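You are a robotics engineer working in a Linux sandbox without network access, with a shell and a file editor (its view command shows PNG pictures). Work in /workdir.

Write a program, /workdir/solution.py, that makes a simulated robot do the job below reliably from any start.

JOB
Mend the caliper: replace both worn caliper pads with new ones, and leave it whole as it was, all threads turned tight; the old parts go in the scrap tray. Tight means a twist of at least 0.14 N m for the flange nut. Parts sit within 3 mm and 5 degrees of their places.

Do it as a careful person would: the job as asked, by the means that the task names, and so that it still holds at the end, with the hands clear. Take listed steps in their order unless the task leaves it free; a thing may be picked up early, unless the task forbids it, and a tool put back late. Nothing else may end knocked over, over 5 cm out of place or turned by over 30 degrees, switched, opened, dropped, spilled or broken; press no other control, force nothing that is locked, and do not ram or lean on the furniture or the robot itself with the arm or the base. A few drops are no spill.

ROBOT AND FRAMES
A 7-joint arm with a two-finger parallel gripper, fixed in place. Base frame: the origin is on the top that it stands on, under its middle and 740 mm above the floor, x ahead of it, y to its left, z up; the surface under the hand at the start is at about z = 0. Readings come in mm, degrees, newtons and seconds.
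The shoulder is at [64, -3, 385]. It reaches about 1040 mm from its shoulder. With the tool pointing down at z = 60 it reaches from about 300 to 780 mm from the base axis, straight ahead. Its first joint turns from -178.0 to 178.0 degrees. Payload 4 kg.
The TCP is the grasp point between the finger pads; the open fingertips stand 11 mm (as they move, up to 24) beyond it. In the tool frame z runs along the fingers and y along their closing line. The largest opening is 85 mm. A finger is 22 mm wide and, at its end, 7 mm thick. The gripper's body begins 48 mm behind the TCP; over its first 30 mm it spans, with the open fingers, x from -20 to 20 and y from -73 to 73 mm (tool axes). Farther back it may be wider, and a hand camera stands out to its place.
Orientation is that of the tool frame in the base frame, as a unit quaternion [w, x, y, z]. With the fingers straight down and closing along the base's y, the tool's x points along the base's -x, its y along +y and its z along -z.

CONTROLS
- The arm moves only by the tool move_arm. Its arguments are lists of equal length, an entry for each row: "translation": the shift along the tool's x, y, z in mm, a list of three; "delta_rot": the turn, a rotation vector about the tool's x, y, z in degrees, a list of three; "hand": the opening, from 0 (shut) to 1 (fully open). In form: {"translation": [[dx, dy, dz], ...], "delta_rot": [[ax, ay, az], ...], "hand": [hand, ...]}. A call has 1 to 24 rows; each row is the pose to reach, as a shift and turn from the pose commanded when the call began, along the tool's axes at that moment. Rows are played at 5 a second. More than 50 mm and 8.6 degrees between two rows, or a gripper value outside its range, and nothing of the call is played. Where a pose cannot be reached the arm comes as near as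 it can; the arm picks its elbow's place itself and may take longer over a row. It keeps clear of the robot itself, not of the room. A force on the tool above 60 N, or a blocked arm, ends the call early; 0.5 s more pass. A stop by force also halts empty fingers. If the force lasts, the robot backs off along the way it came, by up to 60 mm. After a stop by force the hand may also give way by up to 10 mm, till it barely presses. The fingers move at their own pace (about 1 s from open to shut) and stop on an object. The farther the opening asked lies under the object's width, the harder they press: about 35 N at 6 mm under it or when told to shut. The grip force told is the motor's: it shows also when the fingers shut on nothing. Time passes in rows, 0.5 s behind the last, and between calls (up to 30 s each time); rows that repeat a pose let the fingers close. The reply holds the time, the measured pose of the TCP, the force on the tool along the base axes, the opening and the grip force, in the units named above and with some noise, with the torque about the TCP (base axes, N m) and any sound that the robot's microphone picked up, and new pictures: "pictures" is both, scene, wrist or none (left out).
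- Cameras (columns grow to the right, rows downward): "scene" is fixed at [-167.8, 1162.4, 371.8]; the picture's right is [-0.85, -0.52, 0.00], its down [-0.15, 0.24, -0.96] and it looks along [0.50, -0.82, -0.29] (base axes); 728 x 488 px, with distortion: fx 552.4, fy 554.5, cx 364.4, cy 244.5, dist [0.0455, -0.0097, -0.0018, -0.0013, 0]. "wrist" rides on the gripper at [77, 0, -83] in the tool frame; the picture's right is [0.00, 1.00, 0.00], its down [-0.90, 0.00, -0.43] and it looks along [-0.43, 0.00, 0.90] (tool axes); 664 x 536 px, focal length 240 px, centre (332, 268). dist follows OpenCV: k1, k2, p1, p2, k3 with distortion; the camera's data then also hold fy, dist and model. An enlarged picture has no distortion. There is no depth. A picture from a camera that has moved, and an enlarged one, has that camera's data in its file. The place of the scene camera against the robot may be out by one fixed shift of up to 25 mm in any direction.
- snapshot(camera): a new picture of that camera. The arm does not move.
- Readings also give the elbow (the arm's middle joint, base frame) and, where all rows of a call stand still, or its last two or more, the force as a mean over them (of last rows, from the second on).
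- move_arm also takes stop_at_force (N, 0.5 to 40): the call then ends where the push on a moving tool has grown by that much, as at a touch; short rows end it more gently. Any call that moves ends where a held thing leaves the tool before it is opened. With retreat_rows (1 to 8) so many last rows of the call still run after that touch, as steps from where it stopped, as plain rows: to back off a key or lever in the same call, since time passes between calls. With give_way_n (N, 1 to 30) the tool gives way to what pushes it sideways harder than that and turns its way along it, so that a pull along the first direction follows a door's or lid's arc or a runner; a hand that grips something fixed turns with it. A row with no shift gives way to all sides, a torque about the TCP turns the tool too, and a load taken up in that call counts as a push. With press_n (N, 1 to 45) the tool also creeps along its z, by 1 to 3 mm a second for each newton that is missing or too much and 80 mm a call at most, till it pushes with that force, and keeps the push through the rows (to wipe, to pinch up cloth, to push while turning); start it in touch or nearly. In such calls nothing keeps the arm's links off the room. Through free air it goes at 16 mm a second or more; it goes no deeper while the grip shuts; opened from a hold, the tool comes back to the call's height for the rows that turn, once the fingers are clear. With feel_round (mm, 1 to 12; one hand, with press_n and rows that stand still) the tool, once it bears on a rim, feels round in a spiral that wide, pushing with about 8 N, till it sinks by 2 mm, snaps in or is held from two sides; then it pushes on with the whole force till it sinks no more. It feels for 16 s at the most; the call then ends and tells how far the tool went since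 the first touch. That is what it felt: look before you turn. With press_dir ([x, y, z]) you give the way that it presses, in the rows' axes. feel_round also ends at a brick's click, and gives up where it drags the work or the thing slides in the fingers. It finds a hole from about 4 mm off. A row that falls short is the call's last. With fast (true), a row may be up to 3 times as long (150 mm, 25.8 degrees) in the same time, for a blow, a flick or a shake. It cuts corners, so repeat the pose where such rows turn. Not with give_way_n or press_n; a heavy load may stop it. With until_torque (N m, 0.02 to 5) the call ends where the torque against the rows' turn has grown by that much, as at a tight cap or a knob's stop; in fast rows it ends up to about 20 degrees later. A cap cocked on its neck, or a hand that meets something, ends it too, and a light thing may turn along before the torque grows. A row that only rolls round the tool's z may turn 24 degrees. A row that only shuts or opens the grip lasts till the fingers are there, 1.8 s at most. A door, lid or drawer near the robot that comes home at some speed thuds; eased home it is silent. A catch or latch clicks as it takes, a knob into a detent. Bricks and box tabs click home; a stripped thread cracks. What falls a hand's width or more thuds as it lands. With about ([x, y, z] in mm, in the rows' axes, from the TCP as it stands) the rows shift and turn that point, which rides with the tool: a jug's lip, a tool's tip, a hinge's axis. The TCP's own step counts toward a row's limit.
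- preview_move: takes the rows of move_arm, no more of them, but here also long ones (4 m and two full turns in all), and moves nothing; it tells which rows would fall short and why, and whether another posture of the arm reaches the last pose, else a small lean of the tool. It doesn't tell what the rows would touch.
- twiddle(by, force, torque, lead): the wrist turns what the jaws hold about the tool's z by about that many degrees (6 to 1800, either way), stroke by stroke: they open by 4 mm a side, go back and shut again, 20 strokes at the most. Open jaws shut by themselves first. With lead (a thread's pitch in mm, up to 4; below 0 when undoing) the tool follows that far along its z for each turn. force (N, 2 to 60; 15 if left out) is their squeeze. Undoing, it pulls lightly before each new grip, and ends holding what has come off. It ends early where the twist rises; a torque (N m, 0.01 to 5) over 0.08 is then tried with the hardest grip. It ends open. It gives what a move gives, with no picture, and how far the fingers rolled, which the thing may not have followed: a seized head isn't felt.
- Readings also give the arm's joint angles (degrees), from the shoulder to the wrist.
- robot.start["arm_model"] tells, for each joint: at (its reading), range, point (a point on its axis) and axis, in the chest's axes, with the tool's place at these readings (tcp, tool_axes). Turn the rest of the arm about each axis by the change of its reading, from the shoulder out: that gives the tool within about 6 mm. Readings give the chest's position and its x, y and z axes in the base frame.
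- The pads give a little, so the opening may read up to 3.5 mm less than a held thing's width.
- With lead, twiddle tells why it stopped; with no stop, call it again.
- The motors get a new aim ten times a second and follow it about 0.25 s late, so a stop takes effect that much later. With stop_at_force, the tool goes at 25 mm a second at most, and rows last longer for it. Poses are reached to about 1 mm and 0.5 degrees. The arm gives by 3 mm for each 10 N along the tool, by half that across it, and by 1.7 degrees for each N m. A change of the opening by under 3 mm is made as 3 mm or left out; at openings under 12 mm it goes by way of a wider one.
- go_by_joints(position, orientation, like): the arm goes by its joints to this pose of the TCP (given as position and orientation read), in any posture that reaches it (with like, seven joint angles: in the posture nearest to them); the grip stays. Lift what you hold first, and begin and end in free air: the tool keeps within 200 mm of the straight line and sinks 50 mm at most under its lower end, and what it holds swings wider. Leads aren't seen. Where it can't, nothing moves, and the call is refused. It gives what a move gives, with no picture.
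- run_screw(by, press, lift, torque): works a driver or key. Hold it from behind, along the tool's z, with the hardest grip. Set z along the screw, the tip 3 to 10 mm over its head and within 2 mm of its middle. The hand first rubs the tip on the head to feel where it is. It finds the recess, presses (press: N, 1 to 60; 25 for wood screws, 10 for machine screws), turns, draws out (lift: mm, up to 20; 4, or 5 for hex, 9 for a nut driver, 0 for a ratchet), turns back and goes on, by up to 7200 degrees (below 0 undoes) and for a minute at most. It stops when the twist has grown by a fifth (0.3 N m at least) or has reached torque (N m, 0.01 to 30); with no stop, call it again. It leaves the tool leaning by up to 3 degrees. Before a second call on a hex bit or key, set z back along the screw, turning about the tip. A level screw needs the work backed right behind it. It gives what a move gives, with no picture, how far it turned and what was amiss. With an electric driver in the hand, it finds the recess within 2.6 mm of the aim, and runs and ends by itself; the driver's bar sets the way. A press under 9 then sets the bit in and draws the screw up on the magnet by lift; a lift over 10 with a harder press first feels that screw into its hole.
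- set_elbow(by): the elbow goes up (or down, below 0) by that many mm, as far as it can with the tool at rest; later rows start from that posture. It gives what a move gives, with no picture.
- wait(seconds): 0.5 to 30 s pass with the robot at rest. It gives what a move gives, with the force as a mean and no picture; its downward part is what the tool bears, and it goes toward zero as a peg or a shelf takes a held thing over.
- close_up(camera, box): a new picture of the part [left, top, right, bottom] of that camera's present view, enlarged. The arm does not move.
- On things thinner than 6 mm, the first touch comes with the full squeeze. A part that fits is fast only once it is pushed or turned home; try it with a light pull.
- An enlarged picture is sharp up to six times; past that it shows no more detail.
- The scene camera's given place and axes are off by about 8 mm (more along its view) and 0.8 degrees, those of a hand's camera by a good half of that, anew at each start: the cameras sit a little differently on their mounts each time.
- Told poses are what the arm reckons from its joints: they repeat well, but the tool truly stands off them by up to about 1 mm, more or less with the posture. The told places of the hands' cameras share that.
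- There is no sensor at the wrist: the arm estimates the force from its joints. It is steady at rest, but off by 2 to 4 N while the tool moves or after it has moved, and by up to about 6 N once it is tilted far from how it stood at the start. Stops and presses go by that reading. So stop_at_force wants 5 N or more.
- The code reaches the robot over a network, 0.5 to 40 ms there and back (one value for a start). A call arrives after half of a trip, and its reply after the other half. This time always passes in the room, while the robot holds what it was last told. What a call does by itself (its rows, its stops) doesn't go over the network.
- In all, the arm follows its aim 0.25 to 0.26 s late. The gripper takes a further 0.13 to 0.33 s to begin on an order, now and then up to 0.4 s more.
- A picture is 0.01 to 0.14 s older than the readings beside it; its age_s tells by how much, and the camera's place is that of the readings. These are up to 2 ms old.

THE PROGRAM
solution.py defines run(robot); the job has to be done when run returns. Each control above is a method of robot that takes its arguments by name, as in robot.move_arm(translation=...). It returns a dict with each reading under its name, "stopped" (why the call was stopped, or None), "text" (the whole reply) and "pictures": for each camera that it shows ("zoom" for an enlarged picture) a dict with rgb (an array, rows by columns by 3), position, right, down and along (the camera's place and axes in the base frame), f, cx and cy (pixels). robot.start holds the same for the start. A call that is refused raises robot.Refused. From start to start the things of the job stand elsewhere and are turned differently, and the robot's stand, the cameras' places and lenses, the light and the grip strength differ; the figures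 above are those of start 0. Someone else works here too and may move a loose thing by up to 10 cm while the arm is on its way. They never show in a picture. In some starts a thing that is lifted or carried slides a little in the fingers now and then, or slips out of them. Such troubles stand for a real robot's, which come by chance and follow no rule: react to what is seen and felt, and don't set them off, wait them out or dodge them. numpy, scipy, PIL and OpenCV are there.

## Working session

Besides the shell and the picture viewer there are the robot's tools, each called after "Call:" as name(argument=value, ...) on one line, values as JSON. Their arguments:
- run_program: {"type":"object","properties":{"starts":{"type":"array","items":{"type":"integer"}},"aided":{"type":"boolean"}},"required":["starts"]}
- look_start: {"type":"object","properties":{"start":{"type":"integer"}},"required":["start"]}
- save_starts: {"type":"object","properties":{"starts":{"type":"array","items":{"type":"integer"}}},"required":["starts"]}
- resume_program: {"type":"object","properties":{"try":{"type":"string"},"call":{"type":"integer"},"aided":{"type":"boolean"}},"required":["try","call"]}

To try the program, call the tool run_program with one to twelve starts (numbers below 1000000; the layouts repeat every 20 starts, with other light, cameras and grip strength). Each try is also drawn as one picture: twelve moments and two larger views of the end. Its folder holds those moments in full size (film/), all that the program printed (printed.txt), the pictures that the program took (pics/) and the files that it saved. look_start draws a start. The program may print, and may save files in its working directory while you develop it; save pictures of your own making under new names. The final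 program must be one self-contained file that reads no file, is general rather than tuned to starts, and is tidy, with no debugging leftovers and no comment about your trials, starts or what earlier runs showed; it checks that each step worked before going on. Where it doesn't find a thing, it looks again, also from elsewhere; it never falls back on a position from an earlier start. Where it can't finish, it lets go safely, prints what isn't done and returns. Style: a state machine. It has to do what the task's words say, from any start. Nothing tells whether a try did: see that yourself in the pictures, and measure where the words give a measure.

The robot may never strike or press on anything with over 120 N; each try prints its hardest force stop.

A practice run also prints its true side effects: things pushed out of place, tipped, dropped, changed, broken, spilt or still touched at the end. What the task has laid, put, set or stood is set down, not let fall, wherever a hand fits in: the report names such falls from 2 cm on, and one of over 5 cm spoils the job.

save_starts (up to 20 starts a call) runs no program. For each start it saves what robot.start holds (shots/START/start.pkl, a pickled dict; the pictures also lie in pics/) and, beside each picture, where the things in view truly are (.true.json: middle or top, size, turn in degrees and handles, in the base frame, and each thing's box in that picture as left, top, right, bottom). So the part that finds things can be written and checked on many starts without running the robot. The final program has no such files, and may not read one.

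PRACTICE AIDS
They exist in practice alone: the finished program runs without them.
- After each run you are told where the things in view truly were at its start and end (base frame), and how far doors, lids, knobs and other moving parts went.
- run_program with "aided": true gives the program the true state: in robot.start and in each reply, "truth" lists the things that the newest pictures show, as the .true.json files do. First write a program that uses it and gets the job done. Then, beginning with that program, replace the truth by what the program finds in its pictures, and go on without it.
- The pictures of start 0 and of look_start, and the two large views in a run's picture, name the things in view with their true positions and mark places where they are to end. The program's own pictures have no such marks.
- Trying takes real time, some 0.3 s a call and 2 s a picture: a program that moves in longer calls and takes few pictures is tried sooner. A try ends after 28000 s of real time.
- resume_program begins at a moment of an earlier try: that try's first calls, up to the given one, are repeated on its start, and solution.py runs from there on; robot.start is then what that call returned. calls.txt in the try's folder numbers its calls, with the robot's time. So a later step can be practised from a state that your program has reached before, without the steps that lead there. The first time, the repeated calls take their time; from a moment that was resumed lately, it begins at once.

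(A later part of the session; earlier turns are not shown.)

Call:
run_program(starts=[1010,1011,1012,1013,1014,1015,1016,1017,1018,1019])

```text
start 1010: the program ran to its end; ended at 963 s after 445 calls; force stops 0; side effects: none; picture: runs/037_start1010/film.png
truly, at the start (base frame, mm): pad retainer middle [225.0, 530.0, 92.0], turned -90.0 degrees; new caliper pad middle [185.0, 300.0, 45.0], turned -90.0 degrees; new caliper pad middle [260.0, 300.0, 45.0], turned -90.0 degrees; flange nut middle [225.0, 600.0, 104.0], turned -90.0 degrees; flange nut middle [225.0, 460.0, 104.0], turned -90.0 degrees; worn caliper pad middle [206.0, 530.0, 73.0], turned -90.0 degrees; worn caliper pad middle [244.0, 530.0, 73.0], turned 90.0 degrees; scrap top [225.0, 780.0, 16.0], turned -90.0 degrees; blue shorts middle [245.0, 26.0, 33.0], its own corners (two of the hem, then the upper outer ends) [[237.0, -26.0, 1.0], [354.0, -21.0, 1.0], [368.0, 87.0, 3.0], [219.0, 114.0, 3.0]], the middle of its top edge [324.0, 43.0, 1.0], 18% lying open; caliper leaflet middle [521.0, 531.0, 133.0], turned -92.0 degrees
truly, at the end (base frame, mm): pad retainer middle [225.0, 531.0, 92.0], turned -90.0 degrees; new caliper pad middle [210.0, 531.0, 73.0], turned -90.0 degrees; new caliper pad middle [240.0, 531.0, 73.0], turned 90.0 degrees; flange nut middle [225.0, 600.0, 104.0], turned 10.0 degrees; flange nut middle [224.0, 460.0, 104.0], turned 10.0 degrees; worn caliper pad middle [225.0, 822.0, 20.0], turned -180.0 degrees; worn caliper pad middle [224.0, 749.0, 20.0], turned 0.0 degrees; scrap top [225.0, 780.0, 16.0], turned -90.0 degrees; brake caliper middle [225.0, 530.0, 63.0], turned -90.0 degrees; caliper board middle [255.0, 530.0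, 13.0], turned -90.0 degrees; caliper leaflet middle [521.0, 531.0, 133.0], turned -92.0 degrees; scrap tray middle [225.0, 780.0, 27.0], turned -90.0 degrees

start 1011: the program ran to its end; ended at 977 s after 502 calls; force stops 0; side effects: none; picture: runs/037_start1011/film.png
truly, at the start (base frame, mm): pad retainer middle [275.0, 480.0, 92.0], turned -90.0 degrees; new caliper pad middle [235.0, 250.0, 45.0], turned -90.0 degrees; new caliper pad middle [310.0, 250.0, 45.0], turned -90.0 degrees; flange nut middle [275.0, 550.0, 104.0], turned -90.0 degrees; flange nut middle [275.0, 410.0, 104.0], turned -90.0 degrees; worn caliper pad middle [256.0, 480.0, 73.0], turned -90.0 degrees; worn caliper pad middle [294.0, 480.0, 73.0], turned 90.0 degrees; scrap top [275.0, 730.0, 16.0], turned -90.0 degrees; brake caliper middle [275.0, 480.0, 63.0], turned -90.0 degrees; caliper board middle [305.0, 480.0, 13.0], turned -90.0 degrees
truly, at the end (base frame, mm): pad retainer middle [276.0, 481.0, 92.0], turned -90.0 degrees; new caliper pad middle [290.0, 480.0, 73.0], turned 90.0 degrees; new caliper pad middle [260.0, 481.0, 73.0], turned -90.0 degrees; flange nut middle [275.0, 551.0, 104.0], turned 3.0 degrees; flange nut middle [275.0, 411.0, 104.0], turned 4.0 degrees; worn caliper pad middle [276.0, 773.0, 20.0], turned -180.0 degrees; worn caliper pad middle [275.0, 698.0, 20.0], turned 0.0 degrees; scrap top [275.0, 730.0, 16.0], turned -90.0 degrees; brake caliper middle [275.0, 481.0, 63.0], turned -90.0 degrees; caliper board middle [305.0, 480.0, 13.0], turned -90.0 degrees; caliper leaflet middle [577.0, 487.0, 133.0], turned -89.0 degrees; scrap tray middle [275.0, 730.0, 27.0], turned -90.0 degrees
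FIND_CALIPER: stopped in row 5: the arm was blocked (arm near the robot's body); the commanded pose is now the measured one
FIND_CALIPER: stopped in row 9: the arm was blocked (arm near the robot's body); the commanded pose is now the measured one
FIND_CALIPER: stopped in row 12: the arm was blocked (arm near the robot's body); the commanded pose is now the measured one
FIND_CALIPER: stopped in row 12: the arm was blocked (arm near the robot's body); the commanded pose is now the measured one
FIND_CALIPER: stopped in row 12: the arm was blocked (arm near the robot's body); the commanded pose is now the measured one
FIND_CALIPER: stopped in row 13: the arm was blocked (arm near the robot's body); the commanded pose is now the measured one

start 1012: the program ran to its end; ended at 906 s after 461 calls; force stops 0; side effects: none; picture: runs/037_start1012/film.png
truly, at the start (base frame, mm): pad retainer middle [225.0, 530.0, 92.0], turned -90.0 degrees; new caliper pad middle [186.0, 300.0, 45.0], turned -90.0 degrees; new caliper pad middle [261.0, 300.0, 45.0], turned -90.0 degrees; flange nut middle [225.0, 600.0, 104.0], turned -90.0 degrees; flange nut middle [225.0, 460.0, 104.0], turned -90.0 degrees; worn caliper pad middle [206.0, 530.0, 73.0], turned -90.0 degrees; worn caliper pad middle [244.0, 530.0, 73.0], turned 90.0 degrees; scrap top [225.0, 780.0, 16.0], turned -90.0 degrees; brake caliper middle [225.0, 530.0, 63.0], turned -90.0 degrees; caliper board middle [255.0, 530.0, 13.0], turned -90.0 degrees; caliper leaflet middle [517.0, 546.0, 133.0], turned -89.0 degrees; blue shorts middle [245.0, 26.0, 33.0], its own corners (two of the hem, then the upper outer ends) [[237.0, -26.0, 1.0], [354.0, -21.0, 1.0], [368.0, 87.0, 3.0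], [219.0, 114.0, 3.0]], the middle of its top edge [324.0, 42.0, 1.0], 18% lying open
truly, at the end (base frame, mm): pad retainer middle [225.0, 531.0, 92.0], turned -90.0 degrees; new caliper pad middle [211.0, 531.0, 73.0], turned -90.0 degrees; new caliper pad middle [240.0, 530.0, 73.0], turned 90.0 degrees; flange nut middle [225.0, 600.0, 104.0], turned 9.0 degrees; flange nut middle [225.0, 460.0, 104.0], turned 7.0 degrees; worn caliper pad middle [225.0, 821.0, 20.0], turned -180.0 degrees; worn caliper pad middle [226.0, 748.0, 20.0], turned 0.0 degrees; scrap top [225.0, 780.0, 16.0], turned -90.0 degrees; brake caliper middle [225.0, 530.0, 63.0], turned -90.0 degrees; caliper board middle [255.0, 530.0, 13.0], turned -90.0 degrees; caliper leaflet middle [517.0, 546.0, 133.0], turned -89.0 degrees; scrap tray middle [225.0, 780.0, 27.0], turned -90.0 degrees

start 1013: the program ran to its end; ended at 496 s after 234 calls; force stops 0; side effects: none; picture: runs/037_start1013/film.png
truly, at the start (base frame, mm): pad retainer middle [225.0, 430.0, 92.0], turned -90.0 degrees; new caliper pad middle [185.0, 200.0, 45.0], turned -90.0 degrees; new caliper pad middle [260.0, 200.0, 45.0], turned -90.0 degrees; flange nut middle [225.0, 500.0, 104.0], turned -90.0 degrees; flange nut middle [225.0, 360.0, 104.0], turned -90.0 degrees; worn caliper pad middle [206.0, 430.0, 73.0], turned -90.0 degrees; worn caliper pad middle [244.0, 430.0, 73.0], turned 90.0 degrees; scrap top [225.0, 680.0, 16.0], turned -90.0 degrees; brake caliper middle [225.0, 430.0, 63.0], turned -90.0 degrees; caliper board middle [255.0, 430.0, 13.0], turned -90.0 degrees; scrap tray middle [225.0, 680.0, 27.0], turned -90.0 degrees
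truly, at the end (base frame, mm): pad retainer middle [345.0, 451.0, 19.0], turned -90.0 degrees; new caliper pad middle [341.0, 151.0, 20.0], turned -61.0 degrees; new caliper pad middle [260.0, 200.0, 45.0], turned -90.0 degrees; flange nut middle [337.0, 280.0, 18.0], turned 30.0 degrees; flange nut middle [338.0, 330.0, 18.0], turned 30.0 degrees; worn caliper pad middle [226.0, 722.0, 20.0], turned 180.0 degrees; worn caliper pad middle [225.0, 648.0, 20.0], turned 0.0 degrees; scrap top [225.0, 680.0, 16.0], turned -90.0 degrees; blue shorts middle [246.0, -74.0, 33.0], its own corners (two of the hem, then the upper outer ends) [[237.0, -126.0, 1.0], [354.0, -121.0, 1.0], [368.0, -13.0, 3.0], [219.0, 14.0, 3.0]], the middle of its top edge [324.0, -57.0, 1.0], 18% lying open; brake caliper middle [225.0, 430.0, 63.0], turned -90.0 degrees; caliper board middle [255.0, 430.0, 13.0], turned -90.0 degrees; caliper leaflet middle [520.0, 430.0, 133.0], turned -89.0 degrees
FIND_CALIPER: stopped in row 2: the arm was blocked (arm near the robot's body); the commanded pose is now the measured one
FIND_CALIPER: stopped in row 2: the arm was blocked (arm near the robot's body); the commanded pose is now the measured one
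INSTALL: the arm fell short of a pose
RECOVER: the arm fell short of a pose
RECOVER: the arm fell short of a pose
RECOVER: the arm fell short of a pose
RECOVER: the arm fell short of a pose
RECOVER: the arm fell short of a pose
RECOVER: the arm fell short of a pose
RECOVER: the arm fell short of a pose
RECOVER: the arm fell short of a pose
RECOVER: the arm fell short of a pose
RECOVER: the arm fell short of a pose
RECOVER: the arm fell short of a pose
The hand may not be clear: stopped in row 23: the held thing left the tool; the commanded pose is now the measured one
Not done: install (new pad), install (new pad), install (pad retainer), install (flange nut), install (flange nut)

start 1014: the program ran to its end; ended at 844 s after 427 calls; force stops 0; side effects: none; picture: runs/037_start1014/film.png
truly, at the start (base frame, mm): pad retainer middle [275.0, 480.0, 92.0], turned -90.0 degrees; new caliper pad middle [235.0, 250.0, 45.0], turned -90.0 degrees; new caliper pad middle [310.0, 250.0, 45.0], turned -90.0 degrees; flange nut middle [275.0, 550.0, 104.0], turned -90.0 degrees; flange nut middle [275.0, 410.0, 104.0], turned -90.0 degrees; worn caliper pad middle [256.0, 480.0, 73.0], turned -90.0 degrees; worn caliper pad middle [294.0, 480.0, 73.0], turned 90.0 degrees; scrap top [275.0, 730.0, 16.0], turned -90.0 degrees; brake caliper middle [275.0, 480.0, 63.0], turned -90.0 degrees
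truly, at the end (base frame, mm): pad retainer middle [275.0, 480.0, 92.0], turned -90.0 degrees; new caliper pad middle [260.0, 481.0, 73.0], turned -90.0 degrees; new caliper pad middle [289.0, 480.0, 73.0], turned 90.0 degrees; flange nut middle [274.0, 550.0, 104.0], turned 4.0 degrees; flange nut middle [274.0, 410.0, 104.0], turned 4.0 degrees; worn caliper pad middle [274.0, 771.0, 20.0], turned 179.0 degrees; worn caliper pad middle [275.0, 698.0, 20.0], turned 0.0 degrees; scrap top [274.0, 730.0, 16.0], turned -90.0 degrees; brake caliper middle [274.0, 480.0, 63.0], turned -90.0 degrees; caliper board middle [305.0, 480.0, 13.0], turned -90.0 degrees; caliper leaflet middle [572.0, 454.0, 133.0], turned -92.0 degrees; scrap tray middle [274.0, 730.0, 27.0], turned -90.0 degrees

start 1015: the program ran to its end; ended at 852 s after 434 calls; force stops 0; side effects: none; picture: runs/037_start1015/film.png
truly, at the start (base frame, mm): pad retainer middle [275.0, 480.0, 92.0], turned -90.0 degrees; new caliper pad middle [235.0, 250.0, 45.0], turned -90.0 degrees; new caliper pad middle [310.0, 250.0, 45.0], turned -90.0 degrees; flange nut middle [275.0, 550.0, 104.0], turned -90.0 degrees; flange nut middle [275.0, 410.0, 104.0], turned -90.0 degrees; worn caliper pad middle [256.0, 480.0, 73.0], turned -90.0 degrees; worn caliper pad middle [294.0, 480.0, 73.0], turned 90.0 degrees; scrap top [275.0, 730.0, 16.0], turned -90.0 degrees; brake caliper middle [275.0, 480.0, 63.0], turned -90.0 degrees; caliper board middle [305.0, 480.0, 13.0], turned -90.0 degrees
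truly, at the end (base frame, mm): pad retainer middle [275.0, 481.0, 92.0], turned -91.0 degrees; new caliper pad middle [290.0, 480.0, 73.0], turned 90.0 degrees; new caliper pad middle [260.0, 481.0, 73.0], turned -90.0 degrees; flange nut middle [275.0, 550.0, 104.0], turned 8.0 degrees; flange nut middle [275.0, 410.0, 104.0], turned 7.0 degrees; worn caliper pad middle [275.0, 772.0, 20.0], turned 180.0 degrees; worn caliper pad middle [275.0, 699.0, 20.0], turned -1.0 degrees; scrap top [275.0, 730.0, 16.0], turned -90.0 degrees; brake caliper middle [275.0, 480.0, 63.0], turned -90.0 degrees; caliper board middle [305.0, 480.0, 13.0], turned -90.0 degrees; caliper leaflet middle [577.0, 454.0, 133.0], turned -91.0 degrees; scrap tray middle [275.0, 730.0, 27.0], turned -90.0 degrees
FIND_CALIPER: stopped in row 1: the arm was blocked (arm near the robot's body); the commanded pose is now the measured one

start 1016: the program ran to its end; ended at 924 s after 428 calls; force stops 0; side effects: none; picture: runs/037_start1016/film.png
truly, at the start (base frame, mm): pad retainer middle [275.0, 480.0, 92.0], turned -90.0 degrees; new caliper pad middle [235.0, 250.0, 45.0], turned -90.0 degrees; new caliper pad middle [310.0, 250.0, 45.0], turned -90.0 degrees; flange nut middle [275.0, 550.0, 104.0], turned -90.0 degrees; flange nut middle [275.0, 410.0, 104.0], turned -90.0 degrees; worn caliper pad middle [256.0, 480.0, 73.0], turned -90.0 degrees; worn caliper pad middle [294.0, 480.0, 73.0], turned 90.0 degrees; scrap top [275.0, 730.0, 16.0], turned -90.0 degrees; brake caliper middle [275.0, 480.0, 63.0], turned -90.0 degrees; caliper board middle [305.0, 480.0, 13.0], turned -90.0 degrees
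truly, at the end (base frame, mm): pad retainer middle [275.0, 481.0, 92.0], turned -90.0 degrees; new caliper pad middle [260.0, 481.0, 73.0], turned -90.0 degrees; new caliper pad middle [290.0, 481.0, 73.0], turned 90.0 degrees; flange nut middle [275.0, 551.0, 104.0], turned 7.0 degrees; flange nut middle [274.0, 411.0, 104.0], turned 6.0 degrees; worn caliper pad middle [274.0, 770.0, 20.0], turned -180.0 degrees; worn caliper pad middle [274.0, 698.0, 20.0], turned 0.0 degrees; scrap top [275.0, 730.0, 16.0], turned -90.0 degrees; brake caliper middle [275.0, 481.0, 63.0], turned -90.0 degrees; caliper board middle [305.0, 480.0, 13.0], turned -90.0 degrees; caliper leaflet middle [557.0, 467.0, 133.0], turned -90.0 degrees; scrap tray middle [275.0, 730.0, 27.0], turned -90.0 degrees
PARK: stopped in row 6: the held thing left the tool; the commanded pose is now the measured one

start 1017: the program ran to its end; ended at 848 s after 439 calls; force stops 0; side effects: none; picture: runs/037_start1017/film.png
truly, at the start (base frame, mm): pad retainer middle [225.0, 430.0, 92.0], turned -90.0 degrees; new caliper pad middle [185.0, 200.0, 45.0], turned -90.0 degrees; new caliper pad middle [260.0, 200.0, 45.0], turned -90.0 degrees; flange nut middle [225.0, 500.0, 104.0], turned -90.0 degrees; flange nut middle [225.0, 360.0, 104.0], turned -90.0 degrees; worn caliper pad middle [206.0, 430.0, 73.0], turned -90.0 degrees; worn caliper pad middle [244.0, 430.0, 73.0], turned 90.0 degrees; scrap top [225.0, 680.0, 16.0], turned -90.0 degrees
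truly, at the end (base frame, mm): pad retainer middle [225.0, 431.0, 92.0], turned -90.0 degrees; new caliper pad middle [240.0, 430.0, 73.0], turned 90.0 degrees; new caliper pad middle [210.0, 431.0, 73.0], turned -90.0 degrees; flange nut middle [225.0, 500.0, 104.0], turned 6.0 degrees; flange nut middle [225.0, 360.0, 104.0], turned 6.0 degrees; worn caliper pad middle [225.0, 718.0, 20.0], turned 180.0 degrees; worn caliper pad middle [226.0, 648.0, 20.0], turned 0.0 degrees; scrap top [225.0, 680.0, 16.0], turned -90.0 degrees; brake caliper middle [225.0, 430.0, 63.0], turned -90.0 degrees; caliper board middle [255.0, 430.0, 13.0], turned -90.0 degrees; caliper leaflet middle [522.0, 410.0, 133.0], turned -93.0 degrees; scrap tray middle [225.0, 680.0, 27.0], turned -90.0 degrees

start 1018: the program ran to its end; ended at 1006 s after 509 calls; force stops 0; side effects: none; picture: runs/037_start1018/film.png
truly, at the start (base frame, mm): pad retainer middle [275.0, 480.0, 92.0], turned -90.0 degrees; new caliper pad middle [236.0, 250.0, 45.0], turned -90.0 degrees; new caliper pad middle [311.0, 250.0, 45.0], turned -90.0 degrees; flange nut middle [275.0, 550.0, 104.0], turned -90.0 degrees; flange nut middle [275.0, 410.0, 104.0], turned -90.0 degrees; worn caliper pad middle [256.0, 480.0, 73.0], turned -90.0 degrees; worn caliper pad middle [294.0, 480.0, 73.0], turned 90.0 degrees; scrap top [275.0, 730.0, 16.0], turned -90.0 degrees; brake caliper middle [275.0, 480.0, 63.0], turned -90.0 degrees
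truly, at the end (base frame, mm): pad retainer middle [275.0, 480.0, 92.0], turned -90.0 degrees; new caliper pad middle [260.0, 480.0, 73.0], turned -90.0 degrees; new caliper pad middle [289.0, 480.0, 73.0], turned 90.0 degrees; flange nut middle [275.0, 550.0, 104.0], turned 7.0 degrees; flange nut middle [275.0, 410.0, 104.0], turned 6.0 degrees; worn caliper pad middle [275.0, 770.0, 20.0], turned 180.0 degrees; worn caliper pad middle [274.0, 698.0, 20.0], turned 0.0 degrees; scrap top [275.0, 730.0, 16.0], turned -90.0 degrees; brake caliper middle [275.0, 480.0, 63.0], turned -90.0 degrees; caliper board middle [305.0, 480.0, 13.0], turned -90.0 degrees; caliper leaflet middle [580.0, 480.0, 133.0], turned -90.0 degrees; scrap tray middle [275.0, 730.0, 27.0], turned -90.0 degrees
FIND_CALIPER: stopped in row 1: the arm was blocked (arm near the robot's body); the commanded pose is now the measured one
FIND_CALIPER: stopped in row 1: the arm was blocked (arm near the robot's body); the commanded pose is now the measured one
FIND_CALIPER: stopped in row 1: the arm was blocked (arm near the robot's body); the commanded pose is now the measured one
FIND_CALIPER: stopped in row 1: the arm was blocked (arm near the robot's body); the commanded pose is now the measured one
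FIND_CALIPER: stopped in row 1: the arm was blocked (arm near the robot's body); the commanded pose is now the measured one
FIND_CALIPER: stopped in row 1: the arm was blocked (arm near the robot's body); the commanded pose is now the measured one
FIND_CALIPER: stopped in row 1: the arm was blocked (arm near the robot's body); the commanded pose is now the measured one
FIND_CALIPER: stopped in row 7: the arm was blocked (arm near the robot's body); the commanded pose is now the measured one
FIND_CALIPER: stopped in row 1: the arm was blocked (arm near the robot's body); the commanded pose is now the measured one
FIND_CALIPER: stopped in row 1: the arm was blocked (arm near the robot's body); the commanded pose is now the measured one
FIND_CALIPER: stopped in row 1: the arm was blocked (arm near the robot's body); the commanded pose is now the measured one

start 1019: the program ran to its end; ended at 660 s after 346 calls; force stops 0; side effects: none; picture: runs/037_start1019/film.png
truly, at the start (base frame, mm): pad retainer middle [275.0, 480.0, 92.0], turned -90.0 degrees; new caliper pad middle [236.0, 250.0, 45.0], turned -90.0 degrees; new caliper pad middle [311.0, 250.0, 45.0], turned -90.0 degrees; flange nut middle [275.0, 550.0, 104.0], turned -90.0 degrees; flange nut middle [275.0, 410.0, 104.0], turned -90.0 degrees; worn caliper pad middle [256.0, 480.0, 73.0], turned -90.0 degrees; worn caliper pad middle [294.0, 480.0, 73.0], turned 90.0 degrees; scrap top [275.0, 730.0, 16.0], turned -90.0 degrees; caliper leaflet middle [580.0, 480.0, 133.0], turned -90.0 degrees; blue shorts middle [295.0, -24.0, 33.0], its own corners (two of the hem, then the upper outer ends) [[287.0, -76.0, 1.0], [404.0, -71.0, 1.0], [418.0, 37.0, 3.0], [269.0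, 64.0, 3.0]], the middle of its top edge [374.0, -8.0, 1.0], 18% lying open
truly, at the end (base frame, mm): pad retainer middle [395.0, 501.0, 19.0], turned -90.0 degrees; new caliper pad middle [260.0, 481.0, 73.0], turned -90.0 degrees; new caliper pad middle [397.0, 204.0, 20.0], turned -59.0 degrees; flange nut middle [387.0, 331.0, 18.0], turned 30.0 degrees; flange nut middle [387.0, 380.0, 18.0], turned 30.0 degrees; worn caliper pad middle [275.0, 772.0, 20.0], turned 179.0 degrees; worn caliper pad middle [276.0, 699.0, 20.0], turned 0.0 degrees; scrap top [275.0, 730.0, 16.0], turned -90.0 degrees; blue shorts middle [295.0, -24.0, 33.0], its own corners (two of the hem, then the upper outer ends) [[287.0, -76.0, 1.0], [404.0, -71.0, 1.0], [418.0, 37.0, 3.0], [269.0, 64.0, 3.0]], the middle of its top edge [374.0, -8.0, 1.0], 18% lying open; brake caliper middle [275.0, 480.0, 63.0], turned -90.0 degrees; caliper board middle [305.0, 480.0, 13.0], turned -90.0 degrees; caliper leaflet middle [580.0, 480.0, 133.0], turned -90.0 degrees
INSTALL: stopped in row 5: the held thing left the tool; the commanded pose is now the measured one
INSTALL: the fingers met something above the new pad
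INSTALL: the fingers met something above the new pad
INSTALL: the fingers met something above the new pad
INSTALL: the fingers met something above the new pad
INSTALL: the fingers met something above the new pad
INSTALL: the new pad does not go down into its place
PARK: there is no way to take the new pad where it is to go
PARK: there is no way to take the new pad where it is to go
PARK: there is no way to take the new pad where it is to go
PARK: there is no way to take the new pad where it is to go
PARK: there is no way to take the new pad where it is to go
PARK: there is no way to take the new pad where it is to go
PARK: there is no way to take the new pad where it is to go
Not done: install (new pad), install (pad retainer), install (flange nut), install (flange nut)
```

```bash
cd /workdir; cat src/b_robot.py
```

```text
# ------------------------------------------------------------------------------------------------------ the robot

FLIP = np.diag([-1.0, 1.0, -1.0, 1.0])
FULL_OPENING, ROWS_PER_CALL, STROKE = 85.0, 24, 239.0
TRAVEL_LEVEL = 140.0


def bearing(place):
    return np.degrees(np.arctan2(place[1, 3], place[0, 3] - 60))


def wrist_angle(hand):
    """About where the arm's last joint stands when the hand has this pose."""
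    return wrap(yaw_of(hand) + 180 - bearing(hand))


def strain(hand):
    """How awkward a pose is for the arm: by the turn of its wrist, and by a hand that leans away from it."""
    return abs(wrist_angle(hand)) + 400 * max(hand[:2, 2] @ hand[:2, 3] / norm(hand[:2, 3]), 0)


def lookout(point, height, wrist, aside=50.0):
    """A pose of the hand for looking down at a point, with the TCP so far aside that the camera is over it."""
    place = pose((*point[:2], height))
    return place @ pose(yaw=wrist - 180 + bearing(place)) @ pose((aside, 0, 0))


class Arm:
    """Moves the hand. Every move is reckoned from where the hand is measured to be."""

    def __init__(self, robot):
        self.robot, self.reading, self.opening = robot, robot.start, FULL_OPENING
        model = robot.start['arm_model']
        shoulder, elbow, wrist = np.array(model['point'])[[1, 3, 5]]
        self.shoulder, self.hand_length = shoulder + robot.start['chest position'], norm(wrist - model['tcp'])
        self.length = norm(elbow - shoulder) + norm(wrist - elbow)

    @property
    def hand(self):
        tool = pose(self.reading['position'])
        tool[:3, :3] = Rotation.from_quat(np.roll(self.reading['orientation'], -1)).as_matrix()
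        return tool @ FLIP

    @property
    def gap(self):
        return self.reading['finger_gap']

    def holds(self, width):
        return self.reading['gripper_force'] > 5 and abs(self.gap - width) < 4

    def call(self, control, **arguments):
        """Works a control of the robot, and tells whether a touch that was asked for ended it."""
        try:
            self.reading = getattr(self.robot, control)(**arguments)
        except self.robot.Refused as refusal:
            raise Trouble(f'a move was refused: {refusal}')
        stopped = self.reading['stopped']
        if stopped and 'as much as was asked' not in stopped:
            raise Trouble(stopped)
        return bool(stopped)

    def _play(self, steps, openings, **options):
        """Plays rows that are given in the hand's frame."""
        steps = FLIP @ np.array(steps) @ FLIP
        self.opening = openings[-1]
        return self.call('move_arm', translation=steps[:, :3, 3].tolist(),
                         delta_rot=Rotation.from_matrix(steps[:, :3, :3]).as_rotvec(degrees=True).tolist(),
                         hand=[opening / FULL_OPENING for opening in openings], **options)

    def _path(self, waypoints, step):
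        """Poses in short steps through the waypoints, turning the way round that the wrist can go."""
        def unwound(place, wrist):
            yaw, pitch, roll = Rotation.from_matrix(place[:3, :3]).as_euler('ZYX', degrees=True)
            return np.array([*place[:3, 3], yaw + 360 * round((wrist - 180 + bearing(place) - yaw) / 360), pitch, roll])

        rows = [unwound(self.hand, self.reading['joint angles'][-1])]
        for waypoint in waypoints:
            start, end = rows[-1], unwound(waypoint, 0)
            count = int(max(norm((end - start)[:3]) / step, np.abs(end - start)[3:].sum() / 7.5)) + 1
            rows += list(np.linspace(start, end, count + 1)[1:])
        return [pose(row[:3], *row[3:]) for row in rows[1:] + rows[-1:]]

    def go(self, *waypoints, opening=None, step=40, **options):
        """Moves through the waypoints, and tells whether a touch ended the move."""
        path, opening = self._path(waypoints, step), self.opening if opening is None else opening
        for first in range(0, len(path), ROWS_PER_CALL):
            steps = [inv(self.hand) @ place for place in path[first:first + ROWS_PER_CALL]]
            if self._play(steps, [opening] * len(steps), **options):
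                return True
        if not options and (apart(self.hand, path[-1]) > 8 or lean(self.hand, path[-1]) > 4):
            raise Trouble('the arm fell short of a pose')
        return False

    def travel(self, target, load=(), opening=None):
        """Goes up, across and down, with the fingers and a load over everything. A leaning hand turns upright."""
        points = np.vstack([[(0, 0, -25)], *load])
        level = TRAVEL_LEVEL - min((points @ place[2, :3]).min() for place in (self.hand, target, np.eye(4)))
        if self.hand[2, 3] < level - 5:
            self.go(raised(self.hand, level - self.hand[2, 3]))
        if abs(self.reading['joint angles'][4]) > 110:
            self.unwind()
        waypoints = [raised(target, max(level - target[2, 3], 0)), target]
        if max(lean(self.hand), lean(target)) > 10 and norm((target - self.hand)[:2, 3]) > 20:
            midway = (self.hand + waypoints[0])[:3, 3] / 2
            midway[:2] *= np.clip(norm(midway[:2]), 380, 600) / norm(midway[:2])
            waypoints[:0] = [pose(midway, yaw_of(place)) for place in (self.hand, target)]
        self.go(*waypoints, opening=opening)

    def unwind(self):
        """Brings a wrist that has flipped over back to its usual posture, high above the bench."""
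        self.go(raised(self.hand, max(300 - self.hand[2, 3], 0)))
        swing = np.clip(bearing(self.hand), 35, 65)
        tool = lookout(apply(pose(yaw=swing), (400, 0, 0)), 330, 0, 0) @ FLIP
        orientation = np.roll(Rotation.from_matrix(tool[:3, :3]).as_quat(), 1)
        self.call('go_by_joints', position=tool[:3, 3].tolist(), orientation=orientation.tolist(),
                  like=[float(swing), 15, 0, 100, 0, 65, 0])

    def reaches(self, target):
        """Whether the arm can hold the hand at a pose, and lift it from there."""
        x, y, z = (apply(target, (0, 0, self.hand_length)) - self.shoulder) / self.length
        return norm((x, y, max(z, 0))) > 0.36 and norm((x, y, z)) < 0.98

    def lower(self, target, depth=0.0, beyond=0.0):
        """Comes straight down on a pose whose last stretch leads into something; tells how far above it that ended."""
        for height in (12, 4):
            above = raised(target, depth + height)
            if self.hand[2, 3] > above[2, 3] - 2 and self.go(above, step=10, stop_at_force=15):
                return self.hand[2, 3] - target[2, 3]
        last = np.inf
        while self.go(raised(target, -beyond), step=2.5, stop_at_force=8):
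            short = self.hand[2, 3] - target[2, 3]
            if short < 2 or short > last - 1:
                break
            last = short
        return self.hand[2, 3] - target[2, 3]

    def pull(self, height):
        """Lifts slowly, and tells whether what is held came along freely."""
        target = raised(self.hand, height)
        return any(not self.go(target, step=4, stop_at_force=12) for _ in range(2))

    def set_fingers(self, opening):
        self._play([np.eye(4)] * 2, [opening] * 2)

    def screw(self, angle, dwell=0.0):
        """Turns a held nut down its thread (up, below 0), and keeps up the twist for some seconds."""
        self._play([pose((0, 0, -angle / 360 * THREAD_PITCH), -angle)] * 2, [0, 0])
        if dwell:
            self.call('wait', seconds=dwell)

    def stroke(self, way, opening):
        """Takes a nut, turns it along its thread (1 tightens, -1 undoes), lets go and turns back."""
        angles = np.linspace(0, way * STROKE, 11)
        forth = [pose((0, 0, -angle / 360 * THREAD_PITCH), -angle) for angle in (*angles, angles[-1])]
        back = [forth[-1] @ pose(yaw=angle) for angle in (*angles, angles[-1])]
        self._play(forth + back, [0] * len(forth) + [opening] * len(back))


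class Eye:
    """Takes pictures with the hand camera."""

    def __init__(self, arm):
        self.arm, self.first = arm, arm.robot.snapshot(camera='wrist')['pictures']['wrist']
        self.told, self.mount = inv(arm.hand) @ camera_pose(self.first), np.eye(4)
        self.size = np.array(self.first['rgb'].shape[1::-1])
        width, height = self.size
        grey_palm = self.first['rgb'][height - 36:height - 6, width // 2 - 60:width // 2 + 60].mean(axis=(0, 1))
        self.white = grey_palm / grey_palm.mean()

    def view(self, picture):
        hand = camera_pose(picture) @ inv(self.told)
        hand[:3, 3] = self.arm.hand[:3, 3]
        return View(picture, hand @ self.told @ self.mount, self.white, hand, self.arm.gap)

    def whole(self):
        return self.view(self.arm.robot.snapshot(camera='wrist')['pictures']['wrist'])

    def look(self, points, margin=12):
        """An enlarged view of some points and their surroundings."""
        local = apply(inv(self.arm.hand @ self.told @ self.mount), points)
        local = np.vstack([local + (side * margin, side * margin, 0) for side in (-1, 1)])
        pixels = local[:, :2] / local[:, 2:].clip(1) * self.first['f'] + (self.first['cx'], self.first['cy'])
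        low, high = pixels.min(axis=0).clip(0, self.size), pixels.max(axis=0).clip(0, self.size)
        half = self.size * max(*(high - low) / self.size, 1 / 6) / 2
        middle = ((low + high) / 2).clip(half, self.size - half)
        box = np.round([*(middle - half), *(middle + half)]).astype(int).tolist()
        return self.view(self.arm.robot.close_up(camera='wrist', box=box)['pictures']['zoom'])

    def balance(self, view, shape, place, others):
        """Takes the white balance from the grey faces of a thing."""
        points, colours = view.faces(shape, place, others)
        rgb = view.sample(view.project(points[colours == 'grey'])) + 1
        self.white = self.white * np.median(rgb / rgb.mean(axis=1, keepdims=True), axis=0)
```

```bash
cd /workdir; sed -n 1,330p src/c_job.py
```

```text
# ------------------------------------------------------------------------------------------------------ the parts

class Grip(NamedTuple):
    place: np.ndarray  # of the hand, in the part's frame
    width: float
    opening: float  # of the fingers on their way to the part
    effort: float  # grips with less are tried first


def grip_at(tips, width, yaw, pitch=0.0, roll=0.0, play=13.0, effort=0.0):
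    """A grip with the middle of the fingertips at a point of the part."""
    return Grip(pose(tips, yaw, pitch, roll) @ pose((0, 0, tip_depth(width))), width, width + play, effort)


class Seat(NamedTuple):
    place: np.ndarray
    slack: tuple = LEVEL  # how freely a part sits there
    depth: float = 0.0  # how far it goes in or over something on its way there
    tilt: float = 0.0  # about its lower edge while it is lowered

    @property
    def entry(self):
        return self.place @ pose(pitch=self.tilt)


def grounded(shape, place, floor):
    return raised(place, floor - apply(place, shape.corners)[:, 2].min())


def resting(shape, spot=(0, 0), yaw=0, pitch=0, floor=0):
    """The pose of a shape with its middle over a spot and its lowest corner on a floor."""
    return grounded(shape, pose((*spot, 0), yaw, pitch) @ pose(-shape.middle), floor)


# Seats, in the caliper's frame.
STUDS = [Seat(pose((0, s * STUD_Y, NUT_Z + THREAD_TRAVEL)), THREADED, 6) for s in (-1, 1)]
SLOTS = [Seat(pose((s * SLOT_X, 0, SLOT_Z), 90 + 90 * s), SEATED, 46) for s in (-1, 1)]
BRIDGE = Seat(pose((0, 0, RETAINER_Z)), SEATED, 23)
NUT_PARKS = [Seat(pose((112, y, 0))) for y in (-100, -150, -200, -250)]
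RETAINER_PARKS = [Seat(resting(RETAINER, spot)) for spot in ((120, 21), (120, -150), (-88, 0))]
PAD_PARKS = [Seat(resting(NEW_PAD, spot, 90 * side, 90 * side))
             for spot in ((112, -240), (112, -280), (112, -320)) for side in (1, -1)]
SET_DOWN_SPOT = (112, -280, 0)
# These are in the tray's frame, turned so that x points toward the caliper.
TRAY_SEATS = [Seat(resting(WORN_PAD, (x, 0), 90 - 90 * side, 90 * side, TRAY_FLOOR), tilt=-21 * side)
              for x in (-38, 34) for side in (1, -1)]


class Kind(NamedTuple):
    name: str
    shape: Shape
    period: int  # the turn about z that leaves it as it was
    lookalikes: tuple  # turns about z that change its looks only a little
    fallen: float  # the pitch at which it lies after a fall
    seats: list
    parks: list
    grips: list
    reach: float = 4  # how far its edges are sought from where they should be
    held_slack: tuple = GRIPPED


NUT_GRIPS = [grip_at((0, 0, 2.6), NUT_FLATS, yaw) for yaw in range(0, 360, 60)]
BAR_GRIPS = [grip_at((0, 29 * side, 1.5), RETAINER_WIDTH, -90 * side) for side in (1, -1)]
FACE_GRIPS = [grip_at((0, 0, 48.7), PAD_THICKNESS, yaw) for yaw in (-90, 90)]
EDGE_GRIPS = [grip_at((depth * side, 0, height), TAB_WIDTH, 90 - 90 * side, -42, effort=effort) for side in (1, -1)
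              for depth, height, effort in ((8.2, 54.9, 200), (3.8, 54.9, 500), (-5.6, 53.5, 800))]
BODY_GRIPS = [grip_at((depth * side, y * end, 22), PAD_HEIGHT, yaw, roll=-side * yaw, play=play, effort=effort)
              for side in (1, -1) for end in (1, -1) for yaw in (-90, 90)
              for depth, y, play, effort in ((3, 29, 10, 500), (1, 29, 6, 700), (2, 48, 9, 1000))]
NUTS = Kind('flange nut', NUT, 60, (0, 20, 40), 0, STUDS, NUT_PARKS, NUT_GRIPS, 2, PINCHED)
RETAINERS = Kind('pad retainer', RETAINER, 180, (0,), 0, [BRIDGE], RETAINER_PARKS, BAR_GRIPS, 8)
WORN_PADS = Kind('worn pad', WORN_PAD, 360, (0, 180), 90, SLOTS, [], EDGE_GRIPS + BODY_GRIPS)
NEW_PADS = Kind('new pad', NEW_PAD, 360, (0, 180), 90, SLOTS, PAD_PARKS, FACE_GRIPS + EDGE_GRIPS + BODY_GRIPS)
TRAYS = Kind('scrap tray', TRAY, 180, (0, 90), 0, [], [], [], 8)


class Thread(Enum):
    JAMMED = auto()
    FREE = auto()
    CAUGHT = auto()
    SNUG = auto()
    TIGHT = auto()


class Part:
    """A loose thing, with where it was last seen and how freely it sits there."""

    def __init__(self, kind):
        self.kind, self.shape, self.place, self.slack = kind, kind.shape, None, LEVEL
        self.thread = Thread.CAUGHT  # for a nut on a stud
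        self.blocked = []  # the yaws of the hand at which the fingers met something on their way to it

    @property
    def corners(self):
        return apply(self.place, self.shape.corners)

    @property
    def middle(self):
        return apply(self.place, self.shape.middle)


# -------------------------------------------------------------------------------------------------------- the job

SURE, CERTAIN = 0.3, 0.45  # agreements of a fit
HOVER = 55.0  # the height from which a part is measured before it is gripped
PRISED = 1.3  # how far a seated nut has to force the jaws apart
MOST_STEPS, MOST_TROUBLES = 80, 14


class State(Enum):
    FIND_CALIPER = auto()
    CALIBRATE = auto()
    SURVEY = auto()
    CHOOSE = auto()
    UNDO_NUT = auto()
    PARK = auto()
    SCRAP = auto()
    INSTALL = auto()
    RUN_DOWN_NUT = auto()
    SEAT_NUT = auto()
    TIGHTEN_NUT = auto()
    INSPECT = auto()
    RECOVER = auto()
    GIVE_UP = auto()
    DONE = auto()


class Job:
    """The state machine. Each state is the method of its name, which returns the next state or raises Trouble."""

    def __init__(self, robot):
        self.arm = Arm(robot)
        self.eye = Eye(self.arm)
        self.caliper, self.calibrated = None, False
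        self.tray, self.retainer, self.stands = Part(TRAYS), Part(RETAINERS), []
        self.nuts, self.worn, self.new = ([Part(kind), Part(kind)] for kind in (NUTS, WORN_PADS, NEW_PADS))
        self.part = None  # the one being worked on
        self.grip = self.in_hand = None  # how it is held, and its pose in the hand's frame
        self.steps = self.troubles = 0

    def run(self):
        state = State.FIND_CALIPER
        while state is not State.DONE:
            try:
                state = getattr(self, state.name.lower())()
            except Trouble as trouble:
                print(f'{state.name}: {trouble}')
                self.troubles += 1
                state = State.RECOVER if self.troubles < MOST_TROUBLES else State.GIVE_UP

    # What is where

    @property
    def board(self):
        return self.caliper[2, 3]

    def others(self, part):
        """The other parts whose places are known."""
        parts = (self.tray, self.retainer, *self.nuts, *self.worn, *self.new)
        return [other for other in parts if other is not part and other.place is not None]

    def things(self, without=None):
        """The shapes and poses of everything that is known."""
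        return [(CALIPER, self.caliper)] + self.stands + [(part.shape, part.place) for part in self.others(without)]

    def held(self, part):
        return part is self.part and self.grip is not None

    def seated(self, part, seat):
        """Whether a part is in a seat of the caliper. A nut is at any height on its stud."""
        offset = inv(self.caliper @ seat.place) @ part.place
        aside, height, turn = norm(offset[:2, 3]), offset[2, 3], wrap(yaw_of(offset), part.kind.period)
        if part.kind is NUTS:
            home = aside < 5 and -THREAD_TRAVEL - 3 < height < 5
        else:
            home = aside < 4 and abs(height) < 2.5 and abs(turn) < 5
        return home and lean(offset) < 6 and not self.held(part)

    def fitted(self, part):
        return any(self.seated(part, seat) for seat in part.kind.seats)

    def free_seats(self, part):
        return [seat for seat in part.kind.seats if not any(self.seated(other, seat) for other in self.others(part))]

    def on_caliper(self, part):
        return self.held(part) or (np.abs(apply(inv(self.caliper), part.middle)[:2]) < (60, 100)).all()

    def scrapped(self, pad):
        return not self.held(pad) and (np.abs(apply(inv(self.tray.place), pad.corners)) < (88, 93, 45)).all()

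    def landed(self, part, place):
        """A pose of a part, brought down on the tray's floor, the board or the bench."""
        middle, floor = apply(place, part.shape.middle), self.board
        if BOARD.distance(apply(inv(self.caliper), [middle]) * (1, 1, 0)) > 0.1:
            floor -= BOARD_TOP
        elif self.tray in self.others(part) and (np.abs(apply(inv(self.tray.place), middle)[:2]) < 85).all():
            floor += TRAY_FLOOR
        return grounded(part.shape, place, floor)

    def thread_left(self, nut):
        """How far a nut on a stud stands above the retainer."""
        return apply(inv(self.caliper), nut.place[:3, 3])[2] - NUT_Z

    # Looking

    def measure(self, part, guess, slack, anew=False):
        """Fits a part to an enlarged view, near a guess or from a rough one: the agreement, its pose and the slack."""
        view = self.eye.look(apply(guess, part.shape.corners))
        if slack is THREADED:
            caliper = self.caliper_in(view)
            stud = min((caliper @ seat.place for seat in STUDS), key=lambda place: apart(place, guess))
            guess = pose((*stud[:2, 3], guess[2, 3]), yaw_of(guess))
        guesses = [guess @ pose(yaw=turn) for turn in (part.kind.lookalikes if anew or part.kind is NUTS else (0,))]
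        if slack is LEVEL:
            guesses = [self.landed(part, guess) for guess in guesses]
        reach = 8 if anew and slack in (LEVEL, LOOSE) else part.kind.reach
        return *best_fit(part.shape, guesses, [view], slack, reach, self.things(part)), slack

    def caliper_in(self, view):
        """The caliper as seen from the present posture of the arm, which is what counts for a close fit."""
        return fit(CALIPER, self.caliper, [view], CLAMPED, 4, self.things()[1:])

    def sight(self, part):
        """Measures a part near where it was, and tells whether it is there."""
        if part.place is None:
            return False
        score, place, _ = self.measure(part, part.place, part.slack)
        if score > SURE:
            part.place = place
        return score > SURE

    def search(self, part):
        """Measures a part at the likely places in view: upright, in its free seats, fallen, and on the caliper."""
        view, kind, others = self.eye.whole(), part.kind, self.things(part)

        def possible(place):
            points = apply(place, kind.shape.skin)
            unclaimed = all(apart(place, other) > 12 for shape, other in others if shape is kind.shape)
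            return unclaimed and self.room(points, part) > -6 and view.shows(points, others).mean() > 0.3

        def by_outline(pitch, floor, slack):
            postures = [resting(kind.shape, (0, 0), yaw, pitch, floor) for yaw in range(0, kind.period, 4)]
            for place in islice(filter(possible, likely_places(view, kind.shape, postures, self.caliper)), 3):
                yield self.measure(part, place, slack, anew=True)

        yield from by_outline(0, 0, LEVEL)
        if part.place is not None:
            for seat in self.free_seats(part):
                yield self.measure(part, self.caliper @ seat.place, seat.slack, anew=True)
            for floor in (0, RETAINER_Z):
                yield from by_outline(kind.fallen, floor, LOOSE)

    def sightings(self, part):
        """Searches from above where a part was, and then from above the whole board."""
        near = [] if part.place is None else [lookout(part.middle, 240, *how) for how in ((20, 120), (110,), (-70,))]
        board = [lookout(apply(self.caliper, (0, y, 0)), height, wrist)
                 for y, height, wrist in ((0, 380, 110), (-200, 300, 20), (180, 300, 20), (0, 300, -70))]
        for hand in filter(self.arm.reaches, near + board):
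            self.travel(hand, FULL_OPENING)
            if part.place is not None:
                yield self.measure(part, part.place, part.slack)
            yield from self.search(part)

    def locate(self, part):
        """Finds a part where it was, or else goes on looking till it is certain or there is nowhere left to look."""
        if self.sight(part):
            return
        best = (SURE, None, None)
        for sighting in self.sightings(part):
            best = max(best, sighting, key=itemgetter(0))
            if best[0] > CERTAIN:
                break
        if best[1] is None:
            raise Trouble(f'the {part.kind.name} is nowhere to be seen')
        _, part.place, part.slack = best

    def measure_held(self):
        """Measures how the part sits in the fingers, where it may have slid."""
        part, hand = self.part, self.arm.hand
        if not self.arm.holds(self.grip.width):
            raise Trouble(f'the {part.kind.name} has left the fingers')
        view = self.eye.look(apply(hand @ self.in_hand, part.shape.corners))
        pivot, best = view.hand @ pose((0, 0, -15)), (SURE, view.hand @ self.in_hand)
        for droop in (0, 20, -20, 40, -40):
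            swung = pivot @ pose(pitch=droop) @ inv(pivot) @ view.hand @ self.in_hand
            guesses = [raised(swung, -drop) for drop in (0, 5, 10)]
            best = max(best, best_fit(part.shape, guesses, [view], part.kind.held_slack, min(part.kind.reach, 4),
                                      self.things(part), pivot), key=itemgetter(0))
            if best[0] > CERTAIN or part.kind is NUTS:
                break
        part.place, self.in_hand = best[1], inv(view.hand) @ best[1]

    # Moving parts

    def travel(self, hand, opening=None):
        """Moves the hand over everything. The fingers go to the opening only if they are empty."""
        if self.grip:
            self.arm.travel(hand, [apply(self.in_hand, self.part.shape.corners)])
            self.part.place = self.arm.hand @ self.in_hand
        else:
            self.arm.travel(hand, opening=opening)

    def room(self, points, part):
        """By how much some points keep clear of everything but one part."""
        things = self.things(part) + [(BOARD, self.caliper), (LEAFLET, self.caliper)]
        return min(shape.distance(apply(inv(place), points)).min() for shape, place in things)

    def hand_fits(self, hand, grip, part):
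        points = apply(hand, np.vstack([hand_shape(grip.opening).skin, CAMERA_HOUSING.skin]))
        within_range = lean(hand) < 55 and abs(wrist_angle(hand)) < 168 and self.arm.reaches(hand)
        return within_range and self.room(points, part) > -0.5

    def plan(self, part, seats):
        """The easiest grip that suits both where the part is and one of the seats, and that seat."""
        options = []
        for grip in [self.grip._replace(place=inv(self.in_hand))] if self.grip else part.kind.grips:
            for rank, seat in enumerate(seats):
                for turn in range(0, 360, part.kind.period):
                    turned = seat._replace(place=seat.place @ pose(yaw=turn))
                    hands = [turned.entry @ grip.place] + ([] if self.grip else [part.place @ grip.place])
                    failures = sum(abs(wrap(yaw_of(hands[-1]) - yaw, 180)) < 20 for yaw in part.blocked)
                    effort = grip.effort + 50 * rank + 100 * failures + sum(map(strain, hands))
                    options.append((effort, grip, turned, hands))
        for _, grip, seat, hands in sorted(options, key=itemgetter(0)):
            if all(self.hand_fits(hand, grip, part) for hand in hands):
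                return grip, seat
        raise NoWay(f'there is no way to take the {part.kind.name} where it is to go')
```

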